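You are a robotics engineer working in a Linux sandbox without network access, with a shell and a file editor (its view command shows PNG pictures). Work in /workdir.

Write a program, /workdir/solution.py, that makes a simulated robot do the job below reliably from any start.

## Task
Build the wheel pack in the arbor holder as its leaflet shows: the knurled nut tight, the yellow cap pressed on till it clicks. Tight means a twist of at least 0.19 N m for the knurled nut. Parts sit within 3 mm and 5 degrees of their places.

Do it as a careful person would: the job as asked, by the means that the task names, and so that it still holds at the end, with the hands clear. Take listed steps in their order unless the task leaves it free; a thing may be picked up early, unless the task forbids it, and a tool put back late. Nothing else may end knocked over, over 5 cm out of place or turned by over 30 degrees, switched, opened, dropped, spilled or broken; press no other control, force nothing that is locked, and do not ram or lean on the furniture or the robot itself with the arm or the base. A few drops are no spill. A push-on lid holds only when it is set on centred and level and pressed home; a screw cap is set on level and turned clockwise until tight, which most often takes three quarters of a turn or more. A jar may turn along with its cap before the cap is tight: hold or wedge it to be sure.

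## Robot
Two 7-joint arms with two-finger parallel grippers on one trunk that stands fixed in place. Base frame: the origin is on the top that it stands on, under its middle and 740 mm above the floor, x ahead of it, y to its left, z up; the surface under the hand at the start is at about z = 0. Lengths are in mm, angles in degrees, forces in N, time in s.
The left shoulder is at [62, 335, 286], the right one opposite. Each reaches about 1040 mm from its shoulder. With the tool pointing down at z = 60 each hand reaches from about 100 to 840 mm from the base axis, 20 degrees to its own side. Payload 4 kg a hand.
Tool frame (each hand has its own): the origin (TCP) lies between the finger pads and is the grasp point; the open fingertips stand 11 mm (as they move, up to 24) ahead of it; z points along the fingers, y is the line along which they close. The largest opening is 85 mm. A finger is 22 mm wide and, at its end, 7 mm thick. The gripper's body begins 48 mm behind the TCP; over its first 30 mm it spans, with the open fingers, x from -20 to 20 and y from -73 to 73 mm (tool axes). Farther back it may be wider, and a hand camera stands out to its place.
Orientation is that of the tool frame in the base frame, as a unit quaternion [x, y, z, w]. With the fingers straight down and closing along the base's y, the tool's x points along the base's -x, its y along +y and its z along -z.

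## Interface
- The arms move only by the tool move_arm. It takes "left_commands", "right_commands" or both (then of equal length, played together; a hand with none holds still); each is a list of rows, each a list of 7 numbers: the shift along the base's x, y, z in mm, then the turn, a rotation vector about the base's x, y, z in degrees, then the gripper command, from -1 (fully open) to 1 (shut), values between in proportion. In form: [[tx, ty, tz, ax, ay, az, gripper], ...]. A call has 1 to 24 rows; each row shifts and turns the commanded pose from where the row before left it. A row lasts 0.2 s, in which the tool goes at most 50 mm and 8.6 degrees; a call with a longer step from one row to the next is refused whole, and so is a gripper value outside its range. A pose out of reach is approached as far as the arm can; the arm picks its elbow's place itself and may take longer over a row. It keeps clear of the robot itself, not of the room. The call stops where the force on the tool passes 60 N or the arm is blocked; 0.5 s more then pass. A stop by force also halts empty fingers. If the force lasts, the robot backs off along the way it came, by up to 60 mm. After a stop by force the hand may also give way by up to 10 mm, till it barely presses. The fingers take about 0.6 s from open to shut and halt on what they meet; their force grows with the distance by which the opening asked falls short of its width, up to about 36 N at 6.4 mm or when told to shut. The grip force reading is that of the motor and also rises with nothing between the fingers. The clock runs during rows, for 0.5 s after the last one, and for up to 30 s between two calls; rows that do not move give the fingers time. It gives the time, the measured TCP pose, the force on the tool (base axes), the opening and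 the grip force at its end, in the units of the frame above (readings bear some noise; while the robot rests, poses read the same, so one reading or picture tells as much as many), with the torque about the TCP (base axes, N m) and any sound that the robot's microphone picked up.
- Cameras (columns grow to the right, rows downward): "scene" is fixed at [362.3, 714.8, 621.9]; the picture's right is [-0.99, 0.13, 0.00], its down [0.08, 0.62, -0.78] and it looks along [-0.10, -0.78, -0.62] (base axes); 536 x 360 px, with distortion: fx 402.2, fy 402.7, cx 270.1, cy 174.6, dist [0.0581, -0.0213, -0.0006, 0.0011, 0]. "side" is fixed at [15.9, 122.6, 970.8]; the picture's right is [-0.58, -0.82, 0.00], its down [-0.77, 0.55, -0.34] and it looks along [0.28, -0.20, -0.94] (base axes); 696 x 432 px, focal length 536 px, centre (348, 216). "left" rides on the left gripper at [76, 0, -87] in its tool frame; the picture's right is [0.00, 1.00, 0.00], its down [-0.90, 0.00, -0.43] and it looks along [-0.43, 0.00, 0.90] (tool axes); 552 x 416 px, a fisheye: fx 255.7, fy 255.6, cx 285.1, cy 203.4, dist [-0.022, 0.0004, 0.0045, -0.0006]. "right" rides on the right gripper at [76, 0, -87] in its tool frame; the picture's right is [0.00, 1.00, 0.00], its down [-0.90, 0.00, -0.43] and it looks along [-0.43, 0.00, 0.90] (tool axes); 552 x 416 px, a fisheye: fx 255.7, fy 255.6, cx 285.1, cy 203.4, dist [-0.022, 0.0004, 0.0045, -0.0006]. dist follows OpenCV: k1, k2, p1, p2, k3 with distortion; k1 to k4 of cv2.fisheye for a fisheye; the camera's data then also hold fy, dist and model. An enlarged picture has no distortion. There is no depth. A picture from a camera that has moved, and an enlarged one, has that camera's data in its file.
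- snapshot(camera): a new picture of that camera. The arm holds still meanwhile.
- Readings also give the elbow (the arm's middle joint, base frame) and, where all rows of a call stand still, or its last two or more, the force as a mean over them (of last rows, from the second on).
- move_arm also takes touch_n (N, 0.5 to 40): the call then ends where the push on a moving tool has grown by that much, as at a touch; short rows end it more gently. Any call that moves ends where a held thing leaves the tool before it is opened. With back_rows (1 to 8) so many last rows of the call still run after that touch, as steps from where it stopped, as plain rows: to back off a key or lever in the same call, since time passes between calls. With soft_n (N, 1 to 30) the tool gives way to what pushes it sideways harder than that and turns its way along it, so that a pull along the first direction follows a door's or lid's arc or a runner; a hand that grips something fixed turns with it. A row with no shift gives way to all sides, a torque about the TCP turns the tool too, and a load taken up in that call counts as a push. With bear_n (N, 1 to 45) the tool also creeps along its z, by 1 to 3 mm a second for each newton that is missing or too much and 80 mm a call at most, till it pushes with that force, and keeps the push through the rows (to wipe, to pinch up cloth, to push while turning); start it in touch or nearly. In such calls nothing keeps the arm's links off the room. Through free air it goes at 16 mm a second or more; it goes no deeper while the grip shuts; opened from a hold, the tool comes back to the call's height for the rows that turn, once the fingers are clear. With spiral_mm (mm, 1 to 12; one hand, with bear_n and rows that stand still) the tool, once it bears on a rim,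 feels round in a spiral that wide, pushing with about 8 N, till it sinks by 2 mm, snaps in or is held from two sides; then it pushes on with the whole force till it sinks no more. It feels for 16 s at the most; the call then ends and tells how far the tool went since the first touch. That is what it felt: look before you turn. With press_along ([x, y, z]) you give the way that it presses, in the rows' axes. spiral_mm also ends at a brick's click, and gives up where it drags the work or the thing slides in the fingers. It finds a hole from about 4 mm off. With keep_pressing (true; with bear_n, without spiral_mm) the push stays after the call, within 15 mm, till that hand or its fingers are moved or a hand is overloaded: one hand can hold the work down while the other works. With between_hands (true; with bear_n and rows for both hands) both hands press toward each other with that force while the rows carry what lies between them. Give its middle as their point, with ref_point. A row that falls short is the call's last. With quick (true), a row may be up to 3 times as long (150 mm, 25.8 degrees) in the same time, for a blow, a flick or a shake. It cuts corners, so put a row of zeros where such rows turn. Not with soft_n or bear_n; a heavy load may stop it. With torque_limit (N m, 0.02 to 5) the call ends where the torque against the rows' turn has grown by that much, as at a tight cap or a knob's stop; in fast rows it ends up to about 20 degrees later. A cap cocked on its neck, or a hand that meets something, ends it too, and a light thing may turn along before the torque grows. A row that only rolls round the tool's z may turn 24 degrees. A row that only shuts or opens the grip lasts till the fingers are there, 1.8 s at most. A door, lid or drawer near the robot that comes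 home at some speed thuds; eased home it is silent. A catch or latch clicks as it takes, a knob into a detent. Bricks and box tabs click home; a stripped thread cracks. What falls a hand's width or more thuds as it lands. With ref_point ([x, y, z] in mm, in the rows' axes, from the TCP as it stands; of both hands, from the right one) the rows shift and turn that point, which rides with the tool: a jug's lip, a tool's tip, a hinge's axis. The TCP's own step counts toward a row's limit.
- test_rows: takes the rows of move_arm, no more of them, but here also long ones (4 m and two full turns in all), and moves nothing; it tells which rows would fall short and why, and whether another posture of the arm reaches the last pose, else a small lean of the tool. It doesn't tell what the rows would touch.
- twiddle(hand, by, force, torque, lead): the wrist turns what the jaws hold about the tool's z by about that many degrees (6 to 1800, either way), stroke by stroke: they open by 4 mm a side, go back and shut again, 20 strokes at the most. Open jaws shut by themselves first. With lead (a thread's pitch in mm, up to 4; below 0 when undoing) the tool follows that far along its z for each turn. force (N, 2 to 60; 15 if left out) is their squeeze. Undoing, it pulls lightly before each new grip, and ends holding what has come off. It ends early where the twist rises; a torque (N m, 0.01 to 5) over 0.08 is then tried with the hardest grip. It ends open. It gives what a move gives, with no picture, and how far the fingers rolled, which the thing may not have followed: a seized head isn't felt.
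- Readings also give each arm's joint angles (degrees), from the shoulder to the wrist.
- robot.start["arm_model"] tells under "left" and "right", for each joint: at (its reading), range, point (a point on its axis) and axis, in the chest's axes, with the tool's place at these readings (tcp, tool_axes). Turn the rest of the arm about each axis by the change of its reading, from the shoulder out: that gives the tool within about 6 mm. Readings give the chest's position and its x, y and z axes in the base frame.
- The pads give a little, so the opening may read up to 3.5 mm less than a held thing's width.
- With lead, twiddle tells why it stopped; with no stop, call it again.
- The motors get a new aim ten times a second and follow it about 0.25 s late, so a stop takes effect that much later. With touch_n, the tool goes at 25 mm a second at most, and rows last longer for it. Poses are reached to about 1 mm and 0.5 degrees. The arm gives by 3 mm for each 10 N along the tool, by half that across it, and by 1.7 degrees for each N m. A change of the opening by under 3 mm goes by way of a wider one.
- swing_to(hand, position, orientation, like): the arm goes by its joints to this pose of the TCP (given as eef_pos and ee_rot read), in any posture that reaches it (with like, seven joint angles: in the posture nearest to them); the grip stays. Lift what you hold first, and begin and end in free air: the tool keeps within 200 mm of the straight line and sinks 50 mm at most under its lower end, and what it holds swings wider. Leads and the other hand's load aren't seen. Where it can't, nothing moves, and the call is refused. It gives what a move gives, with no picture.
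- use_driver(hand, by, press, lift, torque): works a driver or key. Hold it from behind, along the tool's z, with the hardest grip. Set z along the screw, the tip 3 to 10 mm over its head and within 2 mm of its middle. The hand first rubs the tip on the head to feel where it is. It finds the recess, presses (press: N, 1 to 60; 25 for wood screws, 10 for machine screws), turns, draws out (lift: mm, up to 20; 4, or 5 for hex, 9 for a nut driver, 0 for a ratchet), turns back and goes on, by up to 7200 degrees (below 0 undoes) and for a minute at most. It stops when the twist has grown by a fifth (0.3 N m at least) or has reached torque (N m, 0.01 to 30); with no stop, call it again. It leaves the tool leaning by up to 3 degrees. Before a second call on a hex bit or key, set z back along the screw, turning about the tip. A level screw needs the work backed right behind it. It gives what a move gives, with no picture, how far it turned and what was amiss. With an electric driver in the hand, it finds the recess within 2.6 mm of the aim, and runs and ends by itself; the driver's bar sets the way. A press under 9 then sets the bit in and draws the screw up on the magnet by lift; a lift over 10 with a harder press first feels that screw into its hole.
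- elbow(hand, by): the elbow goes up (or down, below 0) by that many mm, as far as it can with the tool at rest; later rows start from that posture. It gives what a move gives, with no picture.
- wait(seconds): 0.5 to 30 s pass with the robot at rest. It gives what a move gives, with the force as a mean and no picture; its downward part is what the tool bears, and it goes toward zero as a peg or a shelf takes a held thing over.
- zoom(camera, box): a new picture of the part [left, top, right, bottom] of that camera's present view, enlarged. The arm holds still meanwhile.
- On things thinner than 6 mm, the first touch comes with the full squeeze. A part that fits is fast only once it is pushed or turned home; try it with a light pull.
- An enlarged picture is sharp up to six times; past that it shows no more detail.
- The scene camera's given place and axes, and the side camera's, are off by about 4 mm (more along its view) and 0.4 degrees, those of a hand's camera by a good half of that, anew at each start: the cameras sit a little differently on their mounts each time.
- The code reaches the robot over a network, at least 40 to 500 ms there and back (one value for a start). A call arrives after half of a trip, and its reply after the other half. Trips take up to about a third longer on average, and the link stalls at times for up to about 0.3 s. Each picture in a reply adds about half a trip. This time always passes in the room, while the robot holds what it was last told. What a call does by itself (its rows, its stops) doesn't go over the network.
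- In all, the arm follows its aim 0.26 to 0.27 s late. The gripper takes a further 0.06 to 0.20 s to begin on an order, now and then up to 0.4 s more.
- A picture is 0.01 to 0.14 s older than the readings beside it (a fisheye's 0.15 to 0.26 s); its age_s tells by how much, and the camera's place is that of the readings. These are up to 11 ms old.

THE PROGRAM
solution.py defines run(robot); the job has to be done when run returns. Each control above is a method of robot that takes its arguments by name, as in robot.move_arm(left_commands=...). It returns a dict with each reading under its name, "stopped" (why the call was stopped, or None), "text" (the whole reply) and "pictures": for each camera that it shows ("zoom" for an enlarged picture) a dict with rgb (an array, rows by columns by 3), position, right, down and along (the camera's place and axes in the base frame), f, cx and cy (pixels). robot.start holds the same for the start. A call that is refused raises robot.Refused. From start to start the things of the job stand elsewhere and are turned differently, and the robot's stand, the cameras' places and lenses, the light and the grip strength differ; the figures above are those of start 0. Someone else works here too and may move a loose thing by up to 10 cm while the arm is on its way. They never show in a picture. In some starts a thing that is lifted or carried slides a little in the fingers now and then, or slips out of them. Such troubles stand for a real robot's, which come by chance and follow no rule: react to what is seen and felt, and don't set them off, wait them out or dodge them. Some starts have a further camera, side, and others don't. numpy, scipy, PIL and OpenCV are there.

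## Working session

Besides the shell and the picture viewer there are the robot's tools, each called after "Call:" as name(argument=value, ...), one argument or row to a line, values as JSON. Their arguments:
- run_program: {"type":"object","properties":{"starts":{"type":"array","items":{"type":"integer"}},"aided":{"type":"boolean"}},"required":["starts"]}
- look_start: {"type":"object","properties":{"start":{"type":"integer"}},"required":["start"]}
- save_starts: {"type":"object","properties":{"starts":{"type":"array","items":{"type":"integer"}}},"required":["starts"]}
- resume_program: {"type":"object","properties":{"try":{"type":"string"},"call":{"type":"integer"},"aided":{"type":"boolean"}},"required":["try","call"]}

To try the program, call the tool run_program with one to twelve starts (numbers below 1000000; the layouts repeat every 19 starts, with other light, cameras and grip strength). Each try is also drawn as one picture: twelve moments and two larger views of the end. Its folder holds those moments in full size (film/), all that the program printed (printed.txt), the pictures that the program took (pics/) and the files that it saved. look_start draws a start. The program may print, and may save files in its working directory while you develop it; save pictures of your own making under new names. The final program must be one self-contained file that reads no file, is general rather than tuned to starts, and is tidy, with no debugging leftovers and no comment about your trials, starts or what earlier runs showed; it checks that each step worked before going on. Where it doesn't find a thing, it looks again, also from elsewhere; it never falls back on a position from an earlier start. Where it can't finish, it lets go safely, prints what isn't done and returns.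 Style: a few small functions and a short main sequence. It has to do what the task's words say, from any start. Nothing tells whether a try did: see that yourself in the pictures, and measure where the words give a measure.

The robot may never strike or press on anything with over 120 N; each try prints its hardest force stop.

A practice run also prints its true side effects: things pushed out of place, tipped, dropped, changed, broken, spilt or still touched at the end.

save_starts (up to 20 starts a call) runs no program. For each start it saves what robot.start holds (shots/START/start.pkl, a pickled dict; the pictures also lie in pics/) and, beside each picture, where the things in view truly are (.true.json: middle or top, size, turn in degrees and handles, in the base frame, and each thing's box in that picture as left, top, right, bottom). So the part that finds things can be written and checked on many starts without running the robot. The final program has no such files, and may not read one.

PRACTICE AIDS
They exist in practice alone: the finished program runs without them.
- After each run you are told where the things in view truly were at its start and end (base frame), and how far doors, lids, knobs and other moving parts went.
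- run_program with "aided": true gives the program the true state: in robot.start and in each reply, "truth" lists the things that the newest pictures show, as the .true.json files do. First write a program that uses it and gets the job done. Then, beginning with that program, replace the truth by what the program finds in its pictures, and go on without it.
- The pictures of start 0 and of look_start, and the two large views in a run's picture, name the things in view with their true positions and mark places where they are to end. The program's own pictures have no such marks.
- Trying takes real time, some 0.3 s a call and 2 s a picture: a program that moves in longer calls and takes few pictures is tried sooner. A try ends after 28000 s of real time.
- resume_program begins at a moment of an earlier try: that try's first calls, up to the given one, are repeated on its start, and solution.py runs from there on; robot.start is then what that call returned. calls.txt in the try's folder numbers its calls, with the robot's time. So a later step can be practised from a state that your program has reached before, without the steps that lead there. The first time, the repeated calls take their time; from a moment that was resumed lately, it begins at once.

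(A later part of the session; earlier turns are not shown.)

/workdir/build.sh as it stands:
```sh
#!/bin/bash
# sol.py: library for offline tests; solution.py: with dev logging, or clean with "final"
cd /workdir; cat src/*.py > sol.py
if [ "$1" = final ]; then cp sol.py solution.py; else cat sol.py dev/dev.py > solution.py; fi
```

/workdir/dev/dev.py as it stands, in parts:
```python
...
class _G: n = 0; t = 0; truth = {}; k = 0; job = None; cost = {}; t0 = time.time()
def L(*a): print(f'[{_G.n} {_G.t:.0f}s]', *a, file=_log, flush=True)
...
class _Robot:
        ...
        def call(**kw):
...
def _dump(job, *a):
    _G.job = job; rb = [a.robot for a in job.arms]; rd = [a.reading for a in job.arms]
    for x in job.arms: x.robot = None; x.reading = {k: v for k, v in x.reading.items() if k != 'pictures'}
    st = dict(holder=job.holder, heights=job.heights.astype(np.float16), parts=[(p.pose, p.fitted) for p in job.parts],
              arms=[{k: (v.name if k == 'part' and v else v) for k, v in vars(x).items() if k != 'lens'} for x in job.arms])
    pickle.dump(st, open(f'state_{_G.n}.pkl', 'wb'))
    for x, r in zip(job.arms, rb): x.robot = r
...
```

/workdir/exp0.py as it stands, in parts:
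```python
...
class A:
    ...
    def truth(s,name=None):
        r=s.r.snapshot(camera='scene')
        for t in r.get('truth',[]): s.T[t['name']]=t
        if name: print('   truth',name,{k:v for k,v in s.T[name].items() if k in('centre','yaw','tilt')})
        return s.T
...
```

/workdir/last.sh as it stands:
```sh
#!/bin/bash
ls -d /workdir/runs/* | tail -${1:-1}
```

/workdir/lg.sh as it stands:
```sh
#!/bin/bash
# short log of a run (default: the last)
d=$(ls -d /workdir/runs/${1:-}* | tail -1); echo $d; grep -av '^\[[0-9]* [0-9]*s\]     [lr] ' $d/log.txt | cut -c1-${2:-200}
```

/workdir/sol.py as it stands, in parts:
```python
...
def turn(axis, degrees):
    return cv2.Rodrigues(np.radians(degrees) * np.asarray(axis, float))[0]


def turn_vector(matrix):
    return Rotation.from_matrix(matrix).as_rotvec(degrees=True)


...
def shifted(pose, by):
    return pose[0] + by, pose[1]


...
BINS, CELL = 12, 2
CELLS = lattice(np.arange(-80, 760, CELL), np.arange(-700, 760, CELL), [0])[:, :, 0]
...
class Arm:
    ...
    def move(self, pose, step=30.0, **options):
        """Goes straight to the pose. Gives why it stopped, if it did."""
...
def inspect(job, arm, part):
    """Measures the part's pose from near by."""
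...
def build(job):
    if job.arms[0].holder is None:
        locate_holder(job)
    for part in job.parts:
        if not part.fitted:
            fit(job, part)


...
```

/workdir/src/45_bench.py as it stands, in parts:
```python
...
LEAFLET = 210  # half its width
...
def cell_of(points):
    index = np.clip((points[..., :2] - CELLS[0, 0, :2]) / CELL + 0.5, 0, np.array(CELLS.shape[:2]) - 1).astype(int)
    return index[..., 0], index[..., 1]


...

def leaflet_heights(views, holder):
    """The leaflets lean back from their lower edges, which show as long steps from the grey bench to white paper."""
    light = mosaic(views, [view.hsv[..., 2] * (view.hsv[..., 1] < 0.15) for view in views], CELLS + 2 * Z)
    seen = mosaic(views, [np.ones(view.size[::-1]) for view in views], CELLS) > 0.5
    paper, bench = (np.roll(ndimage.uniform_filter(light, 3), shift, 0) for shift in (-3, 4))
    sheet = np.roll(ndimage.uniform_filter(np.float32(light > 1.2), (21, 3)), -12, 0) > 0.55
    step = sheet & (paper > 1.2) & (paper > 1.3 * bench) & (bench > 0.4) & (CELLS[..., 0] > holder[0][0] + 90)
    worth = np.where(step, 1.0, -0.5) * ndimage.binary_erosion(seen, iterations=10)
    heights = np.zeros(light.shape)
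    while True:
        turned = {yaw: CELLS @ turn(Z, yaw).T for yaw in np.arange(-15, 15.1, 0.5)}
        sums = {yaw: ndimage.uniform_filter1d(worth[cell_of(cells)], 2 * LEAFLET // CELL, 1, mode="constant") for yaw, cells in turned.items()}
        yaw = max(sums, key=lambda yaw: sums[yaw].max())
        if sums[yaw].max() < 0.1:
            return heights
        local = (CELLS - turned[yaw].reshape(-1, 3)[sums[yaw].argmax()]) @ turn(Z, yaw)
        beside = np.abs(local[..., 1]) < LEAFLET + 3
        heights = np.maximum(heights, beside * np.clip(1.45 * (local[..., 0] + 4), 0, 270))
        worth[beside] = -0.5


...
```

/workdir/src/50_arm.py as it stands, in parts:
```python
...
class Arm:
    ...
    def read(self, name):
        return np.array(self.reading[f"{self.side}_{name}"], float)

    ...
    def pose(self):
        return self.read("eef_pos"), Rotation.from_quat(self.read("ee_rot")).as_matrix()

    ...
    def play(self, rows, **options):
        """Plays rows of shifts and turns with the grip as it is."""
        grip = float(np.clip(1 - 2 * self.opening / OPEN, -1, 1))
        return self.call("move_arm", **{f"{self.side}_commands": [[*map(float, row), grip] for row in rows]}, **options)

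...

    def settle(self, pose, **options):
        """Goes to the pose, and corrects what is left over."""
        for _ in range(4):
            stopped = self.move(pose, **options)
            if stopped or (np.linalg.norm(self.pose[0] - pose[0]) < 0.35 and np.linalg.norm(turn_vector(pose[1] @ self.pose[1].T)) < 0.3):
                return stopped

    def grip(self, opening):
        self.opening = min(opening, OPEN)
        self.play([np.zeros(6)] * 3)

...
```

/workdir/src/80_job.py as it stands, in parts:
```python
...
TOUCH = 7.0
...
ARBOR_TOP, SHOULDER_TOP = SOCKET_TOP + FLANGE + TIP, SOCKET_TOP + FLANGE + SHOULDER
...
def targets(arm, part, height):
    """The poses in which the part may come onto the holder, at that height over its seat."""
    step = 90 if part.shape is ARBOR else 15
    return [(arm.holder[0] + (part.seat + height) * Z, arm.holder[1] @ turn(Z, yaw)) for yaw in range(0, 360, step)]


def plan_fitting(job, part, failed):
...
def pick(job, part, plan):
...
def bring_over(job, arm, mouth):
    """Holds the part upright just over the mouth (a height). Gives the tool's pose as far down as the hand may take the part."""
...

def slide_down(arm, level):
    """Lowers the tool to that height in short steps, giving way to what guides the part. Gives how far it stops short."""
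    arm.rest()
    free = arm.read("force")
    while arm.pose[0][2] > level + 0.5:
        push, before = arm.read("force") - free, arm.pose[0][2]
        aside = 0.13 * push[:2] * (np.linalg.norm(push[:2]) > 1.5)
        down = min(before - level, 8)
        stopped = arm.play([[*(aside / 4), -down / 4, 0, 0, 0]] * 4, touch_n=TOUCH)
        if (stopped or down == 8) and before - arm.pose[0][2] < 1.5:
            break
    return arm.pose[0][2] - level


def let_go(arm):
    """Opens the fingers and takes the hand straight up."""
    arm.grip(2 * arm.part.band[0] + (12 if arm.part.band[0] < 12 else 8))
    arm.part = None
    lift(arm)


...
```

Call:
resume_program(
  try="012_start1",
  call=50,
  aided=true,
)

```text
start 1: the program ran to its end; ended at 1246 s after 657 calls; force stops 0; side effects: wp nut is still touched; picture: runs/013_start1/film.png
truly, at the start (base frame, mm): wheel arbor middle [397.0, 258.0, 92.0], turned 50.0 degrees; blue spacer middle [250.0, 56.0, 8.0], turned 150.0 degrees; wide grinding wheel middle [158.0, -177.0, 30.0], turned -108.0 degrees; black spacer middle [201.0, 160.0, 12.0], turned -104.0 degrees; narrow grinding wheel middle [255.0, -135.0, 28.0], turned -108.0 degrees; red spacer middle [488.0, 88.0, 21.0], turned -127.0 degrees; cup grinding wheel middle [312.0, -222.0, 38.0], turned -108.0 degrees; brass bush middle [442.0, -47.0, 14.0], turned 118.0 degrees; knurled nut middle [477.0, 9.0, 8.0], turned -91.0 degrees; thread cap middle [139.0, -95.0, 21.0], turned -133.0 degrees; spacer board middle [365.0, 155.0, 13.0], turned -90.0 degrees; wheel carton middle [674.0, 167.0, 440.0], turned -86.0 degrees; wheel pack leaflet middle [626.0, -21.0, 133.0], turned -90.0 degrees; wheel carton middle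 [678.0, 35.0, 440.0], turned -94.0 degrees; long hose middle [440.0, 365.0, 51.0], turned -90.0 degrees; medium hose middle [380.0, 365.0, 42.0], turned -90.0 degrees
truly, at the end (base frame, mm): wheel arbor middle [365.0, -10.0, 114.0], turned 0.0 degrees; blue spacer middle [365.0, -10.0, 72.0], turned 116.0 degrees; wide grinding wheel middle [365.0, -10.0, 85.0], turned 119.0 degrees; black spacer middle [365.0, -10.0, 103.0], turned 125.0 degrees; narrow grinding wheel middle [365.0, -10.0, 119.0], turned -77.0 degrees; red spacer middle [365.0, -10.0, 132.0], turned 72.0 degrees; cup grinding wheel middle [365.0, -10.0, 155.0], turned -99.0 degrees; brass bush middle [365.0, -10.0, 161.0], turned -163.0 degrees; knurled nut middle [365.0, -10.0, 218.0], turned -5.0 degrees; thread cap middle [139.0, -95.0, 21.0], turned -133.0 degrees; spacer board middle [365.0, 155.0, 13.0], turned -90.0 degrees; wheel pack leaflet middle [626.0, -21.0, 133.0], turned -90.0 degrees; wheel board middle [245.0, -169.0, 15.0], turned -108.0 degrees; wheel carton middle [678.0, 35.0, 440.0], turned -94.0 degrees; wheel carton middle [674.0, 167.0, 440.0], turned -86.0 degrees; medium hose middle [380.0, 365.0, 42.0], turned -90.0 degrees
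ENDED SystemExit()
calls 707 sim 1246s real 1055s mem 1495
```

```bash
cd /workdir && ./lg.sh
```

```text
/workdir/runs/013_start1
[50 0s] ===== arbor real 60s mem 108
[107 169s] find cup wheel 0.67 [ 311.5 -221.8   37.4] tilt 0.5 yaw 2.4 TRUE [312.0, -222.0, 38.0] 0 72.0 14s
[107 169s] find wide wheel 0.81 [ 157.7 -177.4   29.6] tilt 0.6 yaw 39.6 TRUE [158.0, -177.0, 30.0] 0 72.0 1s
[107 169s] find narrow wheel 0.74 [ 255.1 -135.3   27.7] tilt 0.1 yaw 0.6 TRUE [255.0, -135.0, 28.0] 0 72.0 1s
[107 169s] find arbor 0.55 [397.3 258.8  90. ] tilt 0.2 yaw 35.4 TRUE [397.0, 258.0, 92.0] 0 50.0 6s
[107 169s] find blue spacer 0.69 [250.1  55.9   7.2] tilt 1.1 yaw 0.5 TRUE [250.0, 56.0, 8.0] 0 60.0 1s
[107 169s] find brass bush 0.62 [442.  -47.3  13.7] tilt 0.2 yaw 25.7 TRUE [442.0, -47.0, 14.0] 0 28.0 1s
[107 169s] find red spacer 0.71 [488.5  87.9  20.2] tilt 0.3 yaw 76.8 TRUE [488.0, 88.0, 21.0] 0 53.0 1s
[107 169s] find yellow cap 0.55 [138.8 -94.6  20.3] tilt 4.0 yaw 0.2 TRUE [139.0, -95.0, 21.0] 0 47.0 1s
[107 169s] find black spacer 0.73 [200.9 160.   12.3] tilt 0.7 yaw 36.6 TRUE [201.0, 160.0, 12.0] 0 76.0 4s
[107 169s] find knurled nut 0.74 [476.8   9.1   7.4] tilt 3.5 yaw 5.3 TRUE [477.0, 9.0, 8.0] 0 89.0 3s
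[107 169s] plan left cost 0.0 lean -0 tcp [  0.    0.  115.4] open 31.8 z [   0.   -0. -100.] x [ 58. -81.   0.] 0.6s
[114 211s] inspect arbor 0.58 [397.5 258.9  91.5] tilt 0.1 yaw 50.0 TRUE [397.0, 258.0, 92.0] 0 50.0
[114 211s] plan left cost 0.0 lean -0 tcp [  0.    0.  115.4] open 31.8 z [   0.    0. -100.] x [34. 94.  0.] 0.6s
[130 237s] picked hover score 0.64 shift [0.3 0.2 0. ]
[132 238s] hold [  0.    0.4 116.5] axis [  -0.2   -0.  -100. ] score 0.62 change 1.0
[140 253s] hold [ -1.9  -0.9 120.7] axis [   0.1    0.1 -100. ] score 0.49 change 4.8
[148 270s] hold [ -0.2  -0.  117.2] axis [   0.1   -0.2 -100. ] score 0.49 change 4.1
[156 282s] hold [  0.1  -0.5 116.1] axis [  -0.5    0.4 -100. ] score 0.58 change 1.4
[160 286s] over; low [366.1  -9.2 174.1] part at [365.7  -9.3  58. ]
[183 318s] slid, short -0.9
[193 341s] seat 0.53 [-0.1  0.5 -0.7] [365.7  -9.3 114. ] tilt 0.0 yaw 0.0 TRUE [365.0, -10.0, 114.0] 0 0.0
[193 341s] ===== blue spacer real 276s mem 1495
[193 341s] plan left cost 4.8 lean 40 tcp [-9.4 -0.  21.7] open 44 z [ -2.  65. -76.] x [ 1. 76. 65.] 2.6s
[200 356s] inspect blue spacer 0.70 [251.2  56.7   7. ] tilt 0.3 yaw 1.5 TRUE [250.0, 56.0, 8.0] 0 60.0
[200 356s] plan left cost 5.3 lean 48 tcp [-10.9  -0.   20.3] open 44 z [ 23.  71. -67.] x [21. 63. 74.] 2.7s
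[223 402s] picked hover score 0.86 shift [-0.2  0.2 -0. ]
[225 403s] hold [-8.1  0.3 22.5] axis [ 74.5   0.  -66.7] score 0.71 change 0.8
[233 411s] hold [-8.5 -0.4 22.3] axis [ 74.7  -0.1 -66.5] score 0.68 change 0.8
[237 415s] over; low [357.5 -16.7  96.7] part at [365.7  -9.3  75.5]
[256 442s] slid, short -0.7
[266 465s] seat 0.60 [-0.7 -0.1 -0.4] [365.7  -9.3  71.5] tilt 0.0 yaw 0.0 TRUE [364.0, -10.0, 72.0] 0 26.0
[266 465s] ===== wide wheel real 390s mem 1495
[266 465s] plan left cost 2.2 lean 40 tcp [-6.5 -0.  10.7] open 72 z [-64. -11. -76.] x [-75. -13.  65.] 2.0s
[273 484s] inspect wide wheel 0.76 [ 158.4 -177.    29.1] tilt 0.2 yaw 88.6 TRUE [158.0, -177.0, 30.0] 0 72.0
[273 484s] plan left cost 2.2 lean 40 tcp [-6.5 -0.  10.7] open 72 z [-64. -10. -76.] x [-76. -11.  65.] 1.9s
[295 534s] picked hover score 0.80 shift [-0.4  0.4  0. ]
[297 535s] hold [-1.9  0.9 11. ] axis [ 65.    0.2 -76. ] score 0.75 change 1.7
[308 558s] hold [-0.8 -0.2 12.2] axis [ 64.6  -0.  -76.3] score 0.67 change 2.1
[312 562s] over; low [361.6 -15.4 102.9] part at [365.7  -9.3  93. ]
[327 583s] slid, short 0.3
[337 606s] seat 0.64 [-0.4 -0.1 -0.6] [365.7  -9.3  85. ] tilt 0.0 yaw 0.0 TRUE [364.0, -10.0, 85.0] 0 29.0
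[337 606s] ===== black spacer real 517s mem 1495
[337 606s] plan right cost 2.1 lean 30 tcp [-7.3 -0.  18.7] open 44 z [-49.   3. -87.] x [-87.   5.  49.] 1.9s
[347 635s] inspect black spacer 0.78 [201.  160.   11.4] tilt 0.2 yaw 38.0 TRUE [201.0, 160.0, 12.0] 0 76.0
[347 635s] plan right cost 1.5 lean -0 tcp [ 0.   0.  23.6] open 44 z [  -0.   -0. -100.] x [-79. -62.   0.] 1.4s
[370 673s] picked hover score 0.75 shift [0.2 0.7 0. ]
[372 674s] hold [ 0.2  0.6 23.3] axis [  -0.3   -0.3 -100. ] score 0.62 change 0.4
[380 687s] hold [ 0.3 -0.2 23.2] axis [  -0.3   -0.  -100. ] score 0.61 change 0.8
[384 691s] over; low [365.2 -10.3 162.2] part at [365. -10. 139.]
[396 707s] slid, short 0.3
[406 731s] seat 0.57 [-0.7  0.2  0.1] [365. -10. 103.] tilt 0.0 yaw 89.9 TRUE [365.0, -10.0, 103.0] 0 35.0
[406 731s] ===== narrow wheel real 633s mem 1495
[406 731s] plan left cost 1.7 lean -0 tcp [ 0.   0.  16.2] open 62 z [  -0.    0. -100.] x [-94.  33.   0.] 0.8s
[415 757s] inspect narrow wheel 0.79 [ 256.2 -134.6   27.6] tilt 0.3 yaw 90.0 TRUE [255.0, -135.0, 28.0] 0 72.0
[415 757s] plan left cost 1.2 lean -0 tcp [ 0.   0.  16.2] open 62 z [   0.   -1. -100.] x [ 17. -98.   1.] 0.6s
[438 799s] picked hover score 0.83 shift [-0.6 -0.1 -0. ]
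[440 800s] hold [-0.3 -0.3 16.6] axis [   0.5   -0.  -100. ] score 0.63 change 0.3
[448 808s] hold [-0.4 -0.6 16.4] axis [   0.9    0.1 -100. ] score 0.68 change 0.5
[452 812s] over; low [365.4  -9.9 163.4] part at [365.7  -9.3 147. ]
[461 824s] slid, short 0.2
[471 848s] seat 0.62 [ 0.3  0.3 -0.4] [365.7  -9.3 119. ] tilt 0.0 yaw 0.0 TRUE [365.0, -10.0, 119.0] 0 13.0
[471 848s] ===== red spacer real 725s mem 1495
[471 848s] plan left cost 0.3 lean -0 tcp [ 0.   0.  20.6] open 44 z [  -1.   -0. -100.] x [-99. -12.   1.] 0.6s
[478 858s] inspect red spacer 0.76 [489.2  88.6  20.8] tilt 0.1 yaw 12.5 TRUE [488.0, 88.0, 21.0] 0 53.0
[478 858s] plan left cost 0.3 lean -0 tcp [ 0.   0.  20.6] open 44 z [   0.    0. -100.] x [-38.  92.   0.] 0.5s
[502 907s] picked hover score 0.80 shift [-0.2  0.2  0. ]
[504 908s] hold [ 0.9  1.1 20.1] axis [  -0.2   -0.  -100. ] score 0.65 change 1.4
[512 923s] hold [-0.1 -0.7 20.8] axis [  -0.2    0.3 -100. ] score 0.68 change 2.2
[516 927s] over; low [365.3  -9.9 164.8] part at [365.7  -9.3 144. ]
[526 940s] slid, short -0.1
[535 958s] seat 0.50 [-0.6 -0.2 -0.5] [365.7  -9.3 132. ] tilt 0.0 yaw 0.0 TRUE [365.0, -10.0, 132.0] 0 72.0
[535 958s] ===== cup wheel real 816s mem 1495
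[535 958s] plan left cost 0.4 lean -0 tcp [ 0.   0.  19.8] open 85.0 z [  -1.   -0. -100.] x [-84. -54.   1.] 0.4s
[543 980s] inspect cup wheel 0.59 [ 312.3 -220.8   37.6] tilt 0.8 yaw 1.5 TRUE [312.0, -222.0, 38.0] 0 72.0
[543 980s] plan left cost 0.4 lean -0 tcp [ 0.   0.  19.8] open 85.0 z [   1.   -1. -100.] x [ 52. -85.   1.] 0.4s
[566 1018s] picked hover score 0.51 shift [-0.1 -0.4  0. ]
[568 1019s] hold [-0.6 -0.6 21.1] axis [  3.4   0.1 -99.9] score 0.40 change 1.0
[576 1028s] hold [-0.5 -0.6 21. ] axis [  3.3   0.  -99.9] score 0.42 change 0.2
[580 1032s] over; low [365.1  -9.7 176. ] part at [365.7  -9.3 155. ]
[590 1046s] slid, short -1.0
[599 1062s] seat 0.49 [-0.1  0.4 -1.2] [365.7  -9.3 155. ] tilt 0.0 yaw 0.0 TRUE [365.0, -10.0, 155.0] 0 81.0
[599 1062s] ===== brass bush real 904s mem 1495
[599 1062s] plan right cost 2.2 lean -15 tcp [ 3.8  0.  19.1] open 44 z [-24.  11. -97.] x [ 88. -40. -26.] 1.2s
[610 1086s] inspect brass bush 0.76 [442.  -46.8  13.1] tilt 0.3 yaw 89.1 TRUE [442.0, -47.0, 14.0] 0 28.0
[610 1086s] plan right cost 1.7 lean -15 tcp [ 3.8  0.  19.1] open 44 z [-24.  10. -97.] x [ 90. -34. -26.] 1.0s
[633 1124s] picked hover score 0.85 shift [-1.5  0.5 -0. ]
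[635 1125s] hold [ 1.3 -0.2 18.3] axis [-26.9   0.  -96.3] score 0.69 change 0.8
[643 1135s] hold [ 2.2 -0.3 18.1] axis [-26.9  -0.  -96.3] score 0.67 change 0.9
[647 1139s] over; low [366.8  -7.9 195. ] part at [365. -10. 177.]
[654 1148s] slid, short -0.2
[663 1165s] seat 0.68 [-0.1  0.2  0.2] [365. -10. 161.] tilt 0.0 yaw 89.9 TRUE [365.0, -10.0, 161.0] 0 17.0
[663 1165s] ===== knurled nut real 986s mem 1495
[663 1165s] plan right cost 1.3 lean -0 tcp [ 0.   0.  22.4] open 46 z [  -6.    3. -100.] x [-82.  57.   6.] 0.2s
[671 1186s] inspect knurled nut 0.69 [476.9   9.1   7.6] tilt 0.5 yaw 4.8 TRUE [477.0, 9.0, 8.0] 0 89.0
[671 1186s] plan right cost 0.3 lean -0 tcp [ 0.   0.  19.4] open 46 z [   1.   -1. -100.] x [ 70. -71.   1.] 0.1s
[693 1229s] picked hover score 0.71 shift [-0.6  0.1 -0. ]
[695 1230s] hold [-0.6  0.5 24.7] axis [   0.9    0.  -100. ] score 0.51 change 5.0
[703 1242s] hold [ 0.   0.2 24.3] axis [   0.1    0.1 -100. ] score 0.57 change 1.0
[707 1246s] over; low [364.8  -9.9 207.3] part at [365. -10. 183.]
[707 1246s] {'swing_to': [96, 252.89999999999998], 'wait': [89, 71.20000000000002], 'zoom': [81, 91.70000000000002], 'move_arm': [391, 512.3000000000003]} 68.114469927
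```

```bash
cd /workdir
tail -2 runs/013_start1/calls.txt; echo /workdir/runs/013_start1/state_707.pkl > resume.txt
cat > dev/exp.py <<'E'
def tr(arm, name):
    r = arm.robot.snapshot(camera='scene'); T = _G.truth.get(name); L('TRUTH', name, T and (T['centre'], T['yaw'], T['tilt'], T['foot_top_z']))
def experiment(job):
    arm = job.arms[0]; nut = 'knurled nut'
    arm.move(shifted(arm.pose, -14 * Z), step=1, touch_n=4); tr(arm, nut)
    arm.call('twiddle', by=360, lead=1.75, force=15); tr(arm, nut); L(arm.reading['text'][-600:])
    for k in range(5):
        arm.call('twiddle', by=1800, lead=1.75, force=15, torque=0.3); tr(arm, nut); L(arm.reading['text'][-400:])
    _dump(job)
E
sed -n '/^\[16[0-9] /,/^\[18[0-4] /p' runs/013_start1/log.txt | cut -c1-170 | head -30;  sed -n '/^\[20[0-9] /,/^\[256 /p' runs/013_start1/log.txt | cut -c1-150
```

```text
706 1244.9 s move_arm
707 1245.8 s move_arm
[160 286s]     l move_ 1x[-0.3  0.4 -0.3 -0.2 -0.  -0.1]  [366.6, -8.3, 209.6] F [-0.1, 0.2, -5.6] M [-0.02, -0.03, 0.02] w 19.6   
[160 286s] over; low [366.1  -9.2 174.1] part at [365.7  -9.3  58. ]
[162 288s]     l move_ 4x[ 0.  0. -8.  0.  0.  0.]  [365.9, -8.6, 202.4] F [-0.6, 0.1, -6.3] M [-0.01, -0.02, 0.0] w 19.6   
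[163 290s]     l move_ 4x[ 0.  0. -8.  0.  0.  0.]  [366.8, -9.6, 193.9] F [-0.4, -0.3, -6.1] M [0.01, 0.01, 0.01] w 19.6   
[164 291s]     l move_ 4x[ 0.  0. -8.  0.  0.  0.]  [366.3, -8.4, 185.2] F [-0.1, 0.6, -5.3] M [-0.07, -0.02, -0.02] w 19.6   
[165 292s]     l move_ 4x[ 0.  0. -8.  0.  0.  0.]  [367.1, -8.4, 177.5] F [0.0, -1.1, -5.4] M [0.01, 0.03, 0.02] w 19.6   
[166 294s]     l move_ 4x[ 0.   0.  -5.4  0.   0.   0. ]  [367.2, -8.8, 173.5] F [-0.9, 0.3, -5.0] M [0.01, 0.01, 0.02] w 19.6   
[167 295s]     l move_ 4x[ 0.   0.  -1.4  0.   0.   0. ]  [366.4, -9.0, 173.3] F [-0.6, 0.1, -0.6] M [0.08, -0.07, -0.02] w 19.6   
[168 297s]     l move_ 4x[ 0.   0.  -1.2  0.   0.   0. ]  [366.3, -9.2, 173.3] F [-1.6, -0.9, 2.2] M [0.08, -0.04, -0.04] w 19.6   
[169 298s]     l move_ 4x[-0.2 -0.1 -1.2  0.   0.   0. ]  [366.3, -9.4, 173.3] F [-2.5, -0.1, 6.2] M [0.15, 0.1, -0.01] w 19.6   
[170 300s]     l move_ 4x[-0.3  0.  -1.2  0.   0.   0. ]  [366.2, -9.4, 173.2] F [-3.0, 1.6, 9.5] M [0.07, 0.06, -0.01] w 19.6   
[171 301s]     l move_ 4x[-0.4  0.2 -1.1  0.   0.   0. ]  [366.2, -9.4, 173.2] F [-4.1, 0.7, 10.1] M [0.16, 0.05, 0.02] w 19.6   
[172 302s]     l move_ 4x[-0.5  0.1 -1.1  0.   0.   0. ]  [365.9, -9.4, 173.2] F [-1.5, -0.4, 11.2] M [0.14, 0.14, -0.04] w 19.6   
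[173 304s]     l move_ 4x[ 0.   0.  -1.1  0.   0.   0. ]  [365.9, -9.4, 173.2] F [-2.0, 1.2, 15.2] M [0.19, 0.13, -0.01] w 19.6   
[174 305s]     l move_ 4x[-0.2  0.2 -1.1  0.   0.   0. ]  [365.9, -9.3, 173.1] F [-2.1, 1.0, 17.8] M [0.15, 0.15, -0.03] w 19.6   
[175 307s]     l move_ 4x[-0.2  0.2 -1.   0.   0.   0. ]  [365.9, -9.3, 173.1] F [-2.1, 2.8, 18.6] M [0.16, 0.16, -0.03] w 19.6   
[176 308s]     l move_ 4x[-0.2  0.4 -1.   0.   0.   0. ]  [365.9, -9.3, 173.1] F [-1.5, 1.6, 20.1] M [0.18, 0.17, -0.02] w 19.6   
[177 310s]     l move_ 4x[-0.2  0.2 -1.   0.   0.   0. ]  [365.9, -9.3, 173.1] F [-0.9, 0.9, 21.5] M [0.21, 0.17, 0.01] w 19.6   
[178 311s]     l move_ 4x[ 0.  0. -1.  0.  0.  0.]  [365.9, -9.3, 173.1] F [-1.9, 1.6, 26.1] M [0.21, 0.24, -0.05] w 19.6   
[179 313s]     l move_ 4x[-0.2  0.2 -1.   0.   0.   0. ]  [366.0, -9.4, 173.0] F [-0.9, 3.1, 28.0] M [0.2, 0.22, -0.05] w 19.6   
[180 314s]     l move_ 4x[-0.1  0.4 -0.9  0.   0.   0. ]  [366.0, -9.4, 173.0] F [-2.1, 2.0, 28.4] M [0.2, 0.15, -0.06] w 19.6   
[200 356s] inspect blue spacer 0.70 [251.2  56.7   7. ] tilt 0.3 yaw 1.5 TRUE [250.0, 56.0, 8.0] 0 60.0
[200 356s] plan left cost 5.3 lean 48 tcp [-10.9  -0.   20.3] open 44 z [ 23.  71. -67.] x [21. 63. 74.] 2.7s
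[201 361s]     l move_ 3x[0. 0. 0. 0. 0. 0.]  [322.9, -5.4, 274.7] F [-0.4, 0.5, 0.5] M [0.01, -0.03, -0.03] w 44.6   
[202 368s]     l swing   [238.5, 18.0, 262.7] F [0.5, 0.0, -0.1] M [0.02, 0.02, 0.03] w 44.6 [  78   38    0   79   22  105 -152]  
[203 378s]     l move_ 7x[  -0.     0.1 -208.7    0.2   -0.1   -0. ]  [240.2, 19.6, 54.1] F [-0.8, 1.0, -0.3] M [0.04, 0.01, -0.02] w 44.6   
[204 378s]     l move_ 1x[-1.7 -1.5 -0.1 -0.  -0.1 -0.1]  [238.0, 17.8, 54.4] F [1.0, -0.2, -0.6] M [-0.03, 0.01, 0.04] w 44.6   
[205 379s]     l move_ 1x[ 0.5  0.3 -0.4  0.2 -0.1 -0. ]  [237.6, 18.0, 53.2] F [-0.3, 0.3, 0.4] M [0.0, -0.01, -0.01] w 44.6   
[206 380s]     l move_ 1x[ 0.9  0.1  0.8 -0.5  0.4 -0. ]  [238.8, 17.9, 54.4] F [0.4, 0.6, 0.3] M [-0.01, 0.02, 0.02] w 44.6   
[209 384s]     l move_ 7x[  2.9  11.2 -10.3   0.1  -0.1   0.4]  [241.1, 28.3, 44.9] F [0.0, 0.0, 0.1] M [0.02, 0.01, -0.02] w 44.6   
[210 384s]     l move_ 1x[ 0.7  0.6 -0.9  0.  -0.1 -0.1]  [241.7, 29.4, 44.2] F [-1.1, 0.6, 0.3] M [0.0, -0.02, -0.02] w 44.6   
[211 385s]     l move_ 1x[ 0.1 -0.5 -0.2  0.2 -0.1 -0. ]  [241.9, 28.3, 44.0] F [0.8, 1.0, 0.1] M [-0.01, 0.0, 0.01] w 44.6   
[212 386s]     l move_ 1x[-0.1  0.6 -0.   0.1 -0.2 -0.1]  [242.9, 29.4, 43.9] F [0.2, 0.2, -0.3] M [0.0, 0.01, -0.03] w 44.6   
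[213 388s]     l move_ 5x[ 1.9  8.7 -8.6 -0.4  0.4 -0.1]  [244.7, 37.2, 35.3] F [0.6, -0.3, 0.5] M [-0.03, 0.0, 0.05] w 44.6   
[214 389s]     l move_ 1x[ 0.1  0.9  0.   0.1 -0.1 -0. ]  [243.4, 37.8, 35.6] F [0.0, 1.1, -0.5] M [0.02, 0.02, -0.01] w 44.6   
[215 390s]     l move_ 1x[ 1.4  0.3 -0.3  0.2 -0.1 -0. ]  [245.6, 38.0, 35.3] F [0.3, -0.3, 0.0] M [-0.01, 0.0, -0.01] w 44.6   
[216 390s]     l move_ 1x[-0.8  0.1  0.   0.1 -0.1 -0.1]  [244.4, 38.2, 35.3] F [0.0, -0.3, 0.3] M [0.0, -0.03, 0.01] w 44.6   
[217 392s]     l move_ 5x[ 3.3  8.3 -8.   0.1  0.4  0.4]  [247.8, 46.5, 25.3] F [0.1, -0.5, -0.5] M [0.0, -0.01, 0.0] w 44.6   
[218 393s]     l move_ 1x[-0.1  0.   2.  -0.5 -0.2 -0.1]  [247.8, 46.5, 28.4] F [0.0, 0.3, 0.0] M [0.0, 0.02, 0.06] w 44.6   
[219 394s]     l move_ 1x[-0.1  0.  -1.1  0.1 -0.2 -0.1]  [247.7, 47.4, 27.2] F [0.6, -1.0, -0.7] M [0.03, 0.02, 0.03] w 44.6   
[220 395s]     l move_ 1x[-0.  -0.9  0.1  0.1 -0.2 -0.1]  [247.8, 46.3, 27.4] F [0.2, -0.5, -0.6] M [0.02, 0.03, 0.01] w 44.6   
[221 396s]     l move_ 3x[0. 0. 0. 0. 0. 0.]  [247.8, 46.3, 28.2] F [0.3, -0.4, 1.0] M [0.02, 0.01, 0.0] w 31.0   
[222 398s]     l move_ 6x[ 0.  0. 20.  0.  0.  0.]  [247.6, 46.2, 48.7] F [-0.1, 0.5, -0.3] M [-0.01, 0.0, 0.0] w 31.0   
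[223 402s]     l move_ 15x[  0.   0. 220.   0.   0.   0.]  [246.5, 46.1, 266.4] F [0.5, 0.3, -0.4] M [0.0, 0.02, 0.0] w 31.0   
[223 402s] picked hover score 0.86 shift [-0.2  0.2 -0. ]
[225 403s] hold [-8.1  0.3 22.5] axis [ 74.5   0.  -66.7] score 0.71 change 0.8
[226 404s]     l move_ 1x[0.  0.  2.3 0.  0.  0. ]  [247.7, 46.4, 269.6] F [0.6, 1.1, -0.7] M [0.03, -0.02, 0.03] w 31.0   
[227 406s]     l swing   [357.1, -16.2, 268.3] F [-0.2, 0.0, 0.7] M [-0.01, 0.03, 0.01] w 31.0 [  77   34    1   86   42   86 -129]  
[228 408s]     l move_ 1x[ -0.3  -0.2 -25.7   0.    0.2   0.2]  [356.4, -15.0, 243.2] F [-0.3, 0.6, -0.1] M [-0.01, 0.0, 0.01] w 31.0   
[229 408s]     l move_ 1x[ 0.4 -1.4 -0.6 -0.1 -0.2  0.1]  [356.8, -17.7, 242.3] F [0.2, 0.6, 0.4] M [0.0, 0.01, 0.02] w 31.0   
[230 409s]     l move_ 1x[-0.   1.3  0.3  0.   0.2 -0.5]  [356.8, -16.6, 243.2] F [0.3, 1.1, 0.3] M [0.01, -0.01, 0.02] w 31.0   
[231 410s]     l move_ 1x[-0.   0.2 -0.6  0.  -0.3 -0. ]  [356.8, -16.5, 242.0] F [0.4, -0.5, 0.0] M [0.01, 0.03, 0.01] w 31.0   
[233 411s] hold [-8.5 -0.4 22.3] axis [ 74.7  -0.1 -66.5] score 0.68 change 0.8
[234 413s]     l move_ 2x[ 0.7 -0.2 -3.6  0.2  0.1  0.1]  [357.7, -16.6, 238.0] F [-0.9, 0.0, -0.1] M [0.0, -0.03, 0.03] w 31.0   
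[235 413s]     l move_ 1x[-0.2 -0.1  0.6  0.2  0.2  0.1]  [357.5, -16.4, 239.1] F [-0.1, 0.1, -0.3] M [0.0, 0.01, 0.0] w 31.0   
[236 414s]     l move_ 1x[-0.  -0.3 -0.5 -0.2 -0.4  0.1]  [356.9, -16.4, 238.7] F [-0.7, -0.7, -0.3] M [-0.01, -0.01, -0.02] w 31.0   
[237 415s]     l move_ 1x[ 0.6 -0.3 -0.1  0.   0.2 -0.1]  [358.3, -17.4, 238.5] F [0.2, 0.4, 0.2] M [0.0, -0.01, 0.01] w 31.0   
[237 415s] over; low [357.5 -16.7  96.7] part at [365.7  -9.3  75.5]
[238 418s]     l move_ 9x[ -0.8   0.7 -33.8   0.2   0.2   0.1]  [357.1, -15.8, 203.8] F [1.1, 0.4, 0.1] M [-0.03, 0.01, -0.03] w 31.0   
[239 418s]     l move_ 1x[ 0.4 -0.9  0.9 -0.4 -0.3 -0. ]  [358.1, -17.9, 204.8] F [0.2, 0.1, 0.6] M [-0.01, 0.02, -0.06] w 31.0   
[240 419s]     l move_ 1x[-0.6  1.2 -0.1  0.2  0.3  0.1]  [357.9, -15.2, 204.8] F [0.1, 0.6, -0.4] M [0.0, 0.02, -0.01] w 31.0   
[241 420s]     l move_ 1x[-0.4 -1.5 -0.1  0.1  0.2 -0.1]  [356.9, -17.2, 204.7] F [-0.7, -1.1, 0.4] M [-0.02, 0.01, 0.01] w 31.0   
[243 423s]     l move_ 4x[ 0.  0. -8.  0.  0.  0.]  [357.0, -17.2, 198.6] F [-0.5, 0.7, 4.0] M [0.08, -0.04, 0.04] w 31.0   
[244 424s]     l move_ 4x[ 0.  0. -8.  0.  0.  0.]  [356.8, -16.7, 188.8] F [0.0, 0.6, 0.5] M [0.02, -0.01, -0.04] w 31.0   
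[245 426s]     l move_ 4x[ 0.  0. -8.  0.  0.  0.]  [357.2, -17.1, 180.0] F [-0.9, 1.6, 0.5] M [0.05, 0.0, -0.02] w 31.0   
[246 427s]     l move_ 4x[-0.2  0.3 -8.   0.   0.   0. ]  [356.3, -17.9, 172.4] F [0.8, 1.7, 0.6] M [0.01, -0.02, 0.01] w 31.0   
[247 428s]     l move_ 4x[ 0.1  0.3 -8.   0.   0.   0. ]  [356.6, -17.1, 165.0] F [0.3, 1.0, 0.6] M [0.02, -0.04, 0.01] w 31.0   
[248 430s]     l move_ 4x[ 0.  0. -8.  0.  0.  0.]  [356.8, -16.9, 156.7] F [1.6, 0.2, 0.4] M [0.03, 0.0, 0.01] w 31.0   
[249 431s]     l move_ 4x[ 0.  0. -8.  0.  0.  0.]  [356.5, -16.5, 149.6] F [1.7, 0.9, 0.1] M [0.0, -0.07, -0.03] w 31.0   
[250 433s]     l move_ 4x[ 0.2  0.2 -8.   0.   0.   0. ]  [356.5, -16.7, 141.2] F [1.3, -0.5, 0.7] M [0.07, -0.05, -0.01] w 31.0   
[251 434s]     l move_ 4x[ 0.  0. -8.  0.  0.  0.]  [356.6, -16.4, 132.7] F [4.1, 0.0, 0.9] M [0.01, -0.09, -0.02] w 31.0   
[252 436s]     l move_ 4x[ 0.5  0.1 -8.   0.   0.   0. ]  [357.3, -16.5, 125.4] F [-0.6, 0.5, 1.0] M [0.05, 0.01, -0.02] w 31.0   
[253 437s]     l move_ 4x[ 0.  0. -8.  0.  0.  0.]  [356.9, -16.2, 117.6] F [0.6, 0.1, 0.5] M [0.0, -0.02, -0.01] w 31.0   
[254 439s]     l move_ 4x[ 0.  0. -8.  0.  0.  0.]  [356.4, -16.7, 109.4] F [1.2, 0.0, 0.4] M [0.01, -0.02, -0.03] w 31.0   
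[255 440s]     l move_ 4x[ 0.  0. -8.  0.  0.  0.]  [356.8, -16.6, 102.0] F [-0.4, -0.3, -0.2] M [-0.02, 0.03, 0.0] w 31.0   
[256 442s]     l move_ 4x[ 0.   0.  -4.3  0.   0.   0. ]  [356.4, -16.7, 97.0] F [0.3, -0.4, 0.5] M [-0.01, -0.01, 0.01] w 31.0   
```

Call:
resume_program(
  try="013_start1",
  call=707,
  aided=true,
)

```text
start 1: the program ran to its end; ended at 1259 s after 14 calls; force stops 0; side effects: wp arbor is still touched; picture: runs/014_start1/film.png
truly, at the start (base frame, mm): wheel arbor middle [397.0, 258.0, 92.0], turned 50.0 degrees; blue spacer middle [250.0, 56.0, 8.0], turned 150.0 degrees; wide grinding wheel middle [158.0, -177.0, 30.0], turned -108.0 degrees; black spacer middle [201.0, 160.0, 12.0], turned -104.0 degrees; narrow grinding wheel middle [255.0, -135.0, 28.0], turned -108.0 degrees; red spacer middle [488.0, 88.0, 21.0], turned -127.0 degrees; cup grinding wheel middle [312.0, -222.0, 38.0], turned -108.0 degrees; brass bush middle [442.0, -47.0, 14.0], turned 118.0 degrees; knurled nut middle [477.0, 9.0, 8.0], turned -91.0 degrees; thread cap middle [139.0, -95.0, 21.0], turned -133.0 degrees; spacer board middle [365.0, 155.0, 13.0], turned -90.0 degrees; wheel carton middle [674.0, 167.0, 440.0], turned -86.0 degrees; wheel pack leaflet middle [626.0, -21.0, 133.0], turned -90.0 degrees; wheel carton middle [678.0, 35.0, 440.0], turned -94.0 degrees; long hose middle [440.0, 365.0, 51.0], turned -90.0 degrees; medium hose middle [380.0, 365.0, 42.0], turned -90.0 degrees
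truly, at the end (base frame, mm): wheel arbor middle [365.0, -10.0, 114.0], turned 0.0 degrees; blue spacer middle [365.0, -10.0, 71.0], turned 111.0 degrees; wide grinding wheel middle [365.0, -10.0, 85.0], turned 119.0 degrees; black spacer middle [365.0, -10.0, 103.0], turned 139.0 degrees; narrow grinding wheel middle [365.0, -10.0, 119.0], turned -77.0 degrees; red spacer middle [365.0, -10.0, 132.0], turned 83.0 degrees; cup grinding wheel middle [365.0, -10.0, 155.0], turned -95.0 degrees; brass bush middle [365.0, -10.0, 161.0], turned -167.0 degrees; knurled nut middle [480.0, 8.0, 8.0], turned -92.0 degrees; thread cap middle [139.0, -95.0, 21.0], turned -133.0 degrees; spacer board middle [365.0, 155.0, 13.0], turned -90.0 degrees; wheel pack leaflet middle [626.0, -21.0, 133.0], turned -90.0 degrees; wheel board middle [245.0, -169.0, 15.0], turned -108.0 degrees; wheel carton middle [678.0, 35.0, 440.0], turned -94.0 degrees; wheel carton middle [674.0, 167.0, 440.0], turned -86.0 degrees; medium hose middle [380.0, 365.0, 42.0], turned -90.0 degrees
calls 721 sim 1259s real 968s mem 108
```

```bash
cd /workdir && cut -c1-700 $(./last.sh)/log.txt | grep -v '^right_\|^left_\|^chest'
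```

```text
[708 1245s]     r move_ 15x[  0.   0. -14.   0.   0.   0.]  [365.1, -9.6, 229.5] F [0.4, 0.8, 1.3] M [0.0, 0.0, 0.0] w 0.0   
[709 1245s] TRUTH knurled nut ([480.0, 8.0, 8.0], -92.0, 0, [0.0, 16.0])
[710 1247s]     r twidd  {'by': 360, 'lead': 1.75, 'force': 15} [365.1, -9.6, 229.5] F [0.1, -0.1, 1.3] M [0.01, 0.01, 0.01] w 0.0  STOP the jaws are shut, and hold nothing ['fingers rolled: 0.0', 'strokes: 0', 'stopped: the jaws are shut, and hold nothing']
[711 1247s] TRUTH knurled nut ([480.0, 8.0, 8.0], -92.0, 0, [0.0, 16.0])
[711 1247s] 1
fingers rolled: 0.0
strokes: 0
stopped: the jaws are shut, and hold nothing
[712 1250s]     r twidd  {'by': 1800, 'lead': 1.75, 'force': 15, 'torque': 0.3} [365.1, -9.6, 229.5] F [-1.1, 0.7, 0.6] M [0.03, 0.0, 0.02] w 0.0  STOP the jaws are shut, and hold nothing ['fingers rolled: 0.0', 'strokes: 0', 'stopped: the jaws are shut, and hold nothing']
[713 1250s] TRUTH knurled nut ([480.0, 8.0, 8.0], -92.0, 0, [0.0, 16.0])
[713 1250s]  0.6]
fingers rolled: 0.0
strokes: 0
stopped: the jaws are shut, and hold nothing
[714 1252s]     r twidd  {'by': 1800, 'lead': 1.75, 'force': 15, 'torque': 0.3} [365.1, -9.6, 229.5] F [0.6, 0.5, 1.2] M [0.0, -0.01, 0.0] w 0.0  STOP the jaws are shut, and hold nothing ['fingers rolled: 0.0', 'strokes: 0', 'stopped: the jaws are shut, and hold nothing']
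[715 1252s] TRUTH knurled nut ([480.0, 8.0, 8.0], -92.0, 0, [0.0, 16.0])
[715 1252s] .5, 1.2]
fingers rolled: 0.0
strokes: 0
stopped: the jaws are shut, and hold nothing
[716 1254s]     r twidd  {'by': 1800, 'lead': 1.75, 'force': 15, 'torque': 0.3} [365.1, -9.6, 229.5] F [-0.2, 0.1, 0.5] M [-0.02, 0.0, 0.0] w 0.0  STOP the jaws are shut, and hold nothing ['fingers rolled: 0.0', 'strokes: 0', 'stopped: the jaws are shut, and hold nothing']
[717 1254s] TRUTH knurled nut ([480.0, 8.0, 8.0], -92.0, 0, [0.0, 16.0])
[717 1254s] , 0.5]
fingers rolled: 0.0
strokes: 0
stopped: the jaws are shut, and hold nothing
[718 1257s]     r twidd  {'by': 1800, 'lead': 1.75, 'force': 15, 'torque': 0.3} [365.1, -9.6, 229.5] F [0.2, -1.4, -0.3] M [-0.03, 0.02, 0.02] w 0.0  STOP the jaws are shut, and hold nothing ['fingers rolled: 0.0', 'strokes: 0', 'stopped: the jaws are shut, and hold nothing']
[719 1257s] TRUTH knurled nut ([480.0, 8.0, 8.0], -92.0, 0, [0.0, 16.0])
[719 1257s] 0.3]
fingers rolled: 0.0
strokes: 0
stopped: the jaws are shut, and hold nothing
[720 1259s]     r twidd  {'by': 1800, 'lead': 1.75, 'force': 15, 'torque': 0.3} [365.1, -9.6, 229.5] F [-0.1, -0.5, -0.7] M [0.04, -0.02, 0.02] w 0.0  STOP the jaws are shut, and hold nothing ['fingers rolled: 0.0', 'strokes: 0', 'stopped: the jaws are shut, and hold nothing']
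[721 1259s] TRUTH knurled nut ([480.0, 8.0, 8.0], -92.0, 0, [0.0, 16.0])
[721 1259s] .7]
fingers rolled: 0.0
strokes: 0
stopped: the jaws are shut, and hold nothing
[721 1259s] {'move_arm': [1, 2.3], 'snapshot': [7, 7.3], 'twiddle': [6, 23.0]} 0.890739867
```

```bash
cd /workdir && sed -n '/^\[686 /,/^\[694 /p' runs/013_start1/log.txt | cut -c1-150; python3 - <<'E'
s=open('src/45_bench.py').read()
a=s.index('        turned = {yaw');b=s.index('        beside = ')
s=s[:a]+'''        score, yaw, index = max(best_edge(worth, yaw) for yaw in np.arange(-15, 15.1, 0.5))
        if score < 0.1:
            return heights
        local = CELLS @ turn(Z, yaw) - CELLS.reshape(-1, 3)[index]
'''+s[b:]
s=s.replace('''def leaflet_heights(''','''def best_edge(worth, yaw):
    sums = ndimage.uniform_filter1d(worth[cell_of(CELLS @ turn(Z, yaw).T)], 2 * LEAFLET // CELL, 1, mode="constant")
    return sums.max(), yaw, sums.argmax()


def leaflet_heights(''')
open('src/45_bench.py','w').write(s)

s=open('src/50_arm.py').read()
a=s.index('    def settle(');b=s.index('    def grip(')
s=s[:a]+'''    def settle(self, pose, **options):
        """Goes to the pose, and corrects what is left over."""
        for _ in range(3):
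            stopped = self.move(pose, **options)
            if stopped or (np.linalg.norm(self.pose[0] - pose[0]) < 1.1 and np.linalg.norm(turn_vector(pose[1] @ self.pose[1].T)) < 0.7):
                return stopped

'''+s[b:]
open('src/50_arm.py','w').write(s)

s=open('src/80_job.py').read()
a=s.index('def slide_down');b=s.index('def let_go')
s=s[:a]+'''def slide_down(arm, level):
    """Lowers the tool to that height in steps, giving way to what guides the part. Gives how far it stops short."""
    free, push = arm.read("force"), np.zeros(3)
    for _ in range(int((arm.pose[0][2] - level) / 8) + 4):
        down = min(arm.pose[0][2] - level, 12)
        if down < 0.8 or push[2] > TOUCH:
            break
        aside = 0.13 * push[:2] * (np.linalg.norm(push[:2]) > 2)
        stopped = arm.play([[*(aside / 4), -down / 4, 0, 0, 0]] * 4, touch_n=TOUCH)
        push = arm.read("force") - free
    return arm.pose[0][2] - level


'''+s[b:]
open('src/80_job.py','w').write(s)
E
./build.sh
cat > dev/exp.py <<'E'
def tr(arm, name):
    r = arm.robot.snapshot(camera='scene'); T = _G.truth.get(name); L('TRUTH', name, T and (T['centre'], T['yaw'], T['tilt'], T['foot_top_z']))
def get(job, part):
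    plan = plan_fitting(job, part, []); inspect(job, plan.arm, part); plan = plan_fitting(job, part, []); pick(job, part, plan)
    return plan.arm, bring_over(job, plan.arm, ARBOR_TOP)
def experiment(job):
    arm = job.arms[0]; nut = 'knurled nut'; arm.part = None; arm.move(shifted(arm.pose, 50 * Z)); job.parts[8].pose = (np.array([480, 8, 8.]), np.eye(3))
    arm, low = get(job, job.parts[8])
    arm.move(shifted(arm.pose, -14 * Z), step=1, touch_n=4); tr(arm, nut)
    arm.call('twiddle', by=360, lead=1.75, force=15); tr(arm, nut)
    for k in range(5):
        arm.call('twiddle', by=1800, lead=1.75, force=15, torque=0.3); tr(arm, nut)
        if arm.pose[0][2] < low[0][2] + 2: break
    let_go(arm); job.parts[8].pose = targets(arm, job.parts[8], 0)[0]; job.parts[8].fitted = True
    arm, low = get(job, job.parts[9]); cap = 'thread cap'
    for k in range(8):
        arm.move(shifted(arm.pose, -3 * Z), step=1, touch_n=20); tr(arm, cap)
        if arm.read('force')[2] > 35: break
    let_go(arm); tr(arm, cap)
E
```

```text
[686 1218s]     r move_ 1x[-0.7 -0.3  0.8  0.1  0.1  0.1]  [475.8, 9.9, 40.0] F [0.0, 0.3, 1.0] M [-0.05, -0.01, 0.0] w 46.0   
[687 1220s]     r move_ 6x[  0.4  -0.6 -12.9   0.1  -0.1  -0.3]  [476.0, 8.4, 25.4] F [0.1, 0.5, 0.2] M [0.01, -0.04, 0.0] w 46.0   
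[688 1220s]     r move_ 1x[ 0.2  0.9  1.7  0.1 -0.1  0.3]  [476.2, 9.5, 27.7] F [-0.4, -0.5, -0.1] M [0.01, -0.01, 0.01] w 46.0   
[689 1221s]     r move_ 1x[ 0.  -0.2 -0.6 -0.4  0.  -0.3]  [476.1, 10.0, 26.6] F [-0.3, 0.3, 0.3] M [-0.02, -0.02, 0.01] w 46.0   
[690 1222s]     r move_ 1x[ 0.1 -0.7  0.5  0.  -0.1  0.3]  [476.1, 8.5, 27.7] F [-0.5, 0.2, -0.2] M [0.03, 0.01, 0.01] w 46.0   
[691 1224s]     r move_ 3x[0. 0. 0. 0. 0. 0.]  [476.0, 8.7, 27.7] F [-0.6, 0.2, 1.6] M [-0.02, 0.02, 0.0] w 32.7   
[692 1226s]     r move_ 6x[ 0.  0. 20.  0.  0.  0.]  [477.4, 8.3, 48.2] F [0.3, -0.3, -0.8] M [-0.01, 0.02, 0.01] w 32.7   
[693 1229s]     r move_ 15x[  0.   0. 220.   0.   0.   0.]  [477.4, 10.0, 269.9] F [0.7, -0.4, -0.7] M [-0.01, 0.02, -0.03] w 32.7   
[693 1229s] picked hover score 0.71 shift [-0.6  0.1 -0. ]
[695 1230s] hold [-0.6  0.5 24.7] axis [   0.9    0.  -100. ] score 0.51 change 5.0
[696 1232s]     r move_ 1x[0.  0.  3.1 0.  0.  0. ]  [477.4, 8.8, 272.6] F [0.3, 0.1, -1.1] M [-0.01, 0.02, -0.01] w 32.7   
[697 1236s]     r swing   [364.4, -9.5, 272.8] F [0.6, 0.5, -0.8] M [0.01, 0.01, -0.06] w 32.7 [45 20 -2 89  1 71 -7]  
[698 1238s]     r move_ 1x[  0.5   0.2 -26.1   0.2   0.1   0.1]  [364.6, -9.7, 245.7] F [-0.2, 0.2, -0.8] M [-0.04, 0.01, 0.0] w 32.7   
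[699 1239s]     r move_ 1x[ 0.3  0.4  1.  -0.3  0.   0.1]  [364.7, -9.6, 246.5] F [-0.6, -0.9, -1.9] M [0.0, 0.05, 0.0] w 32.7   
[700 1240s]     r move_ 1x[ 0.2  0.3  0.2  0.2 -0.1 -0. ]  [365.7, -8.9, 247.4] F [0.3, 0.0, -1.3] M [0.0, 0.01, -0.01] w 32.7   
[701 1241s]     r move_ 1x[-0.8 -0.4 -0.7  0.2 -0.1 -0. ]  [364.5, -8.4, 247.4] F [-0.2, 0.6, -0.6] M [0.0, 0.04, -0.01] w 32.7   
[703 1242s] hold [ 0.   0.2 24.3] axis [   0.1    0.1 -100. ] score 0.57 change 1.0
[704 1243s]     r move_ 2x[ 0.4 -1.4 -4.5 -0.6  0.2  0.1]  [365.9, -11.2, 242.7] F [0.0, -0.8, -0.2] M [0.02, 0.01, 0.0] w 32.7   
[705 1244s]     r move_ 1x[-1.1  1.3  0.  -0.1  0.3 -0. ]  [364.1, -9.0, 242.8] F [-0.6, -0.7, -0.4] M [0.01, 0.03, 0.03] w 32.7   
[706 1245s]     r move_ 1x[ 0.7 -0.9 -0.1  0.5 -0.2  0.1]  [365.7, -10.2, 242.7] F [-0.4, 0.4, -0.8] M [-0.04, 0.0, -0.02] w 32.7   
[707 1246s]     r move_ 1x[-0.9  0.3  0.  -0.1  0.3  0.1]  [364.9, -10.2, 242.3] F [0.1, -0.5, -0.6] M [-0.04, 0.04, 0.0] w 32.7   
[707 1246s] over; low [364.8  -9.9 207.3] part at [365. -10. 183.]
[707 1246s] {'swing_to': [96, 252.89999999999998], 'wait': [89, 71.20000000000002], 'zoom': [81, 91.70000000000002], 'move_arm': [391, 512.30000000000
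```

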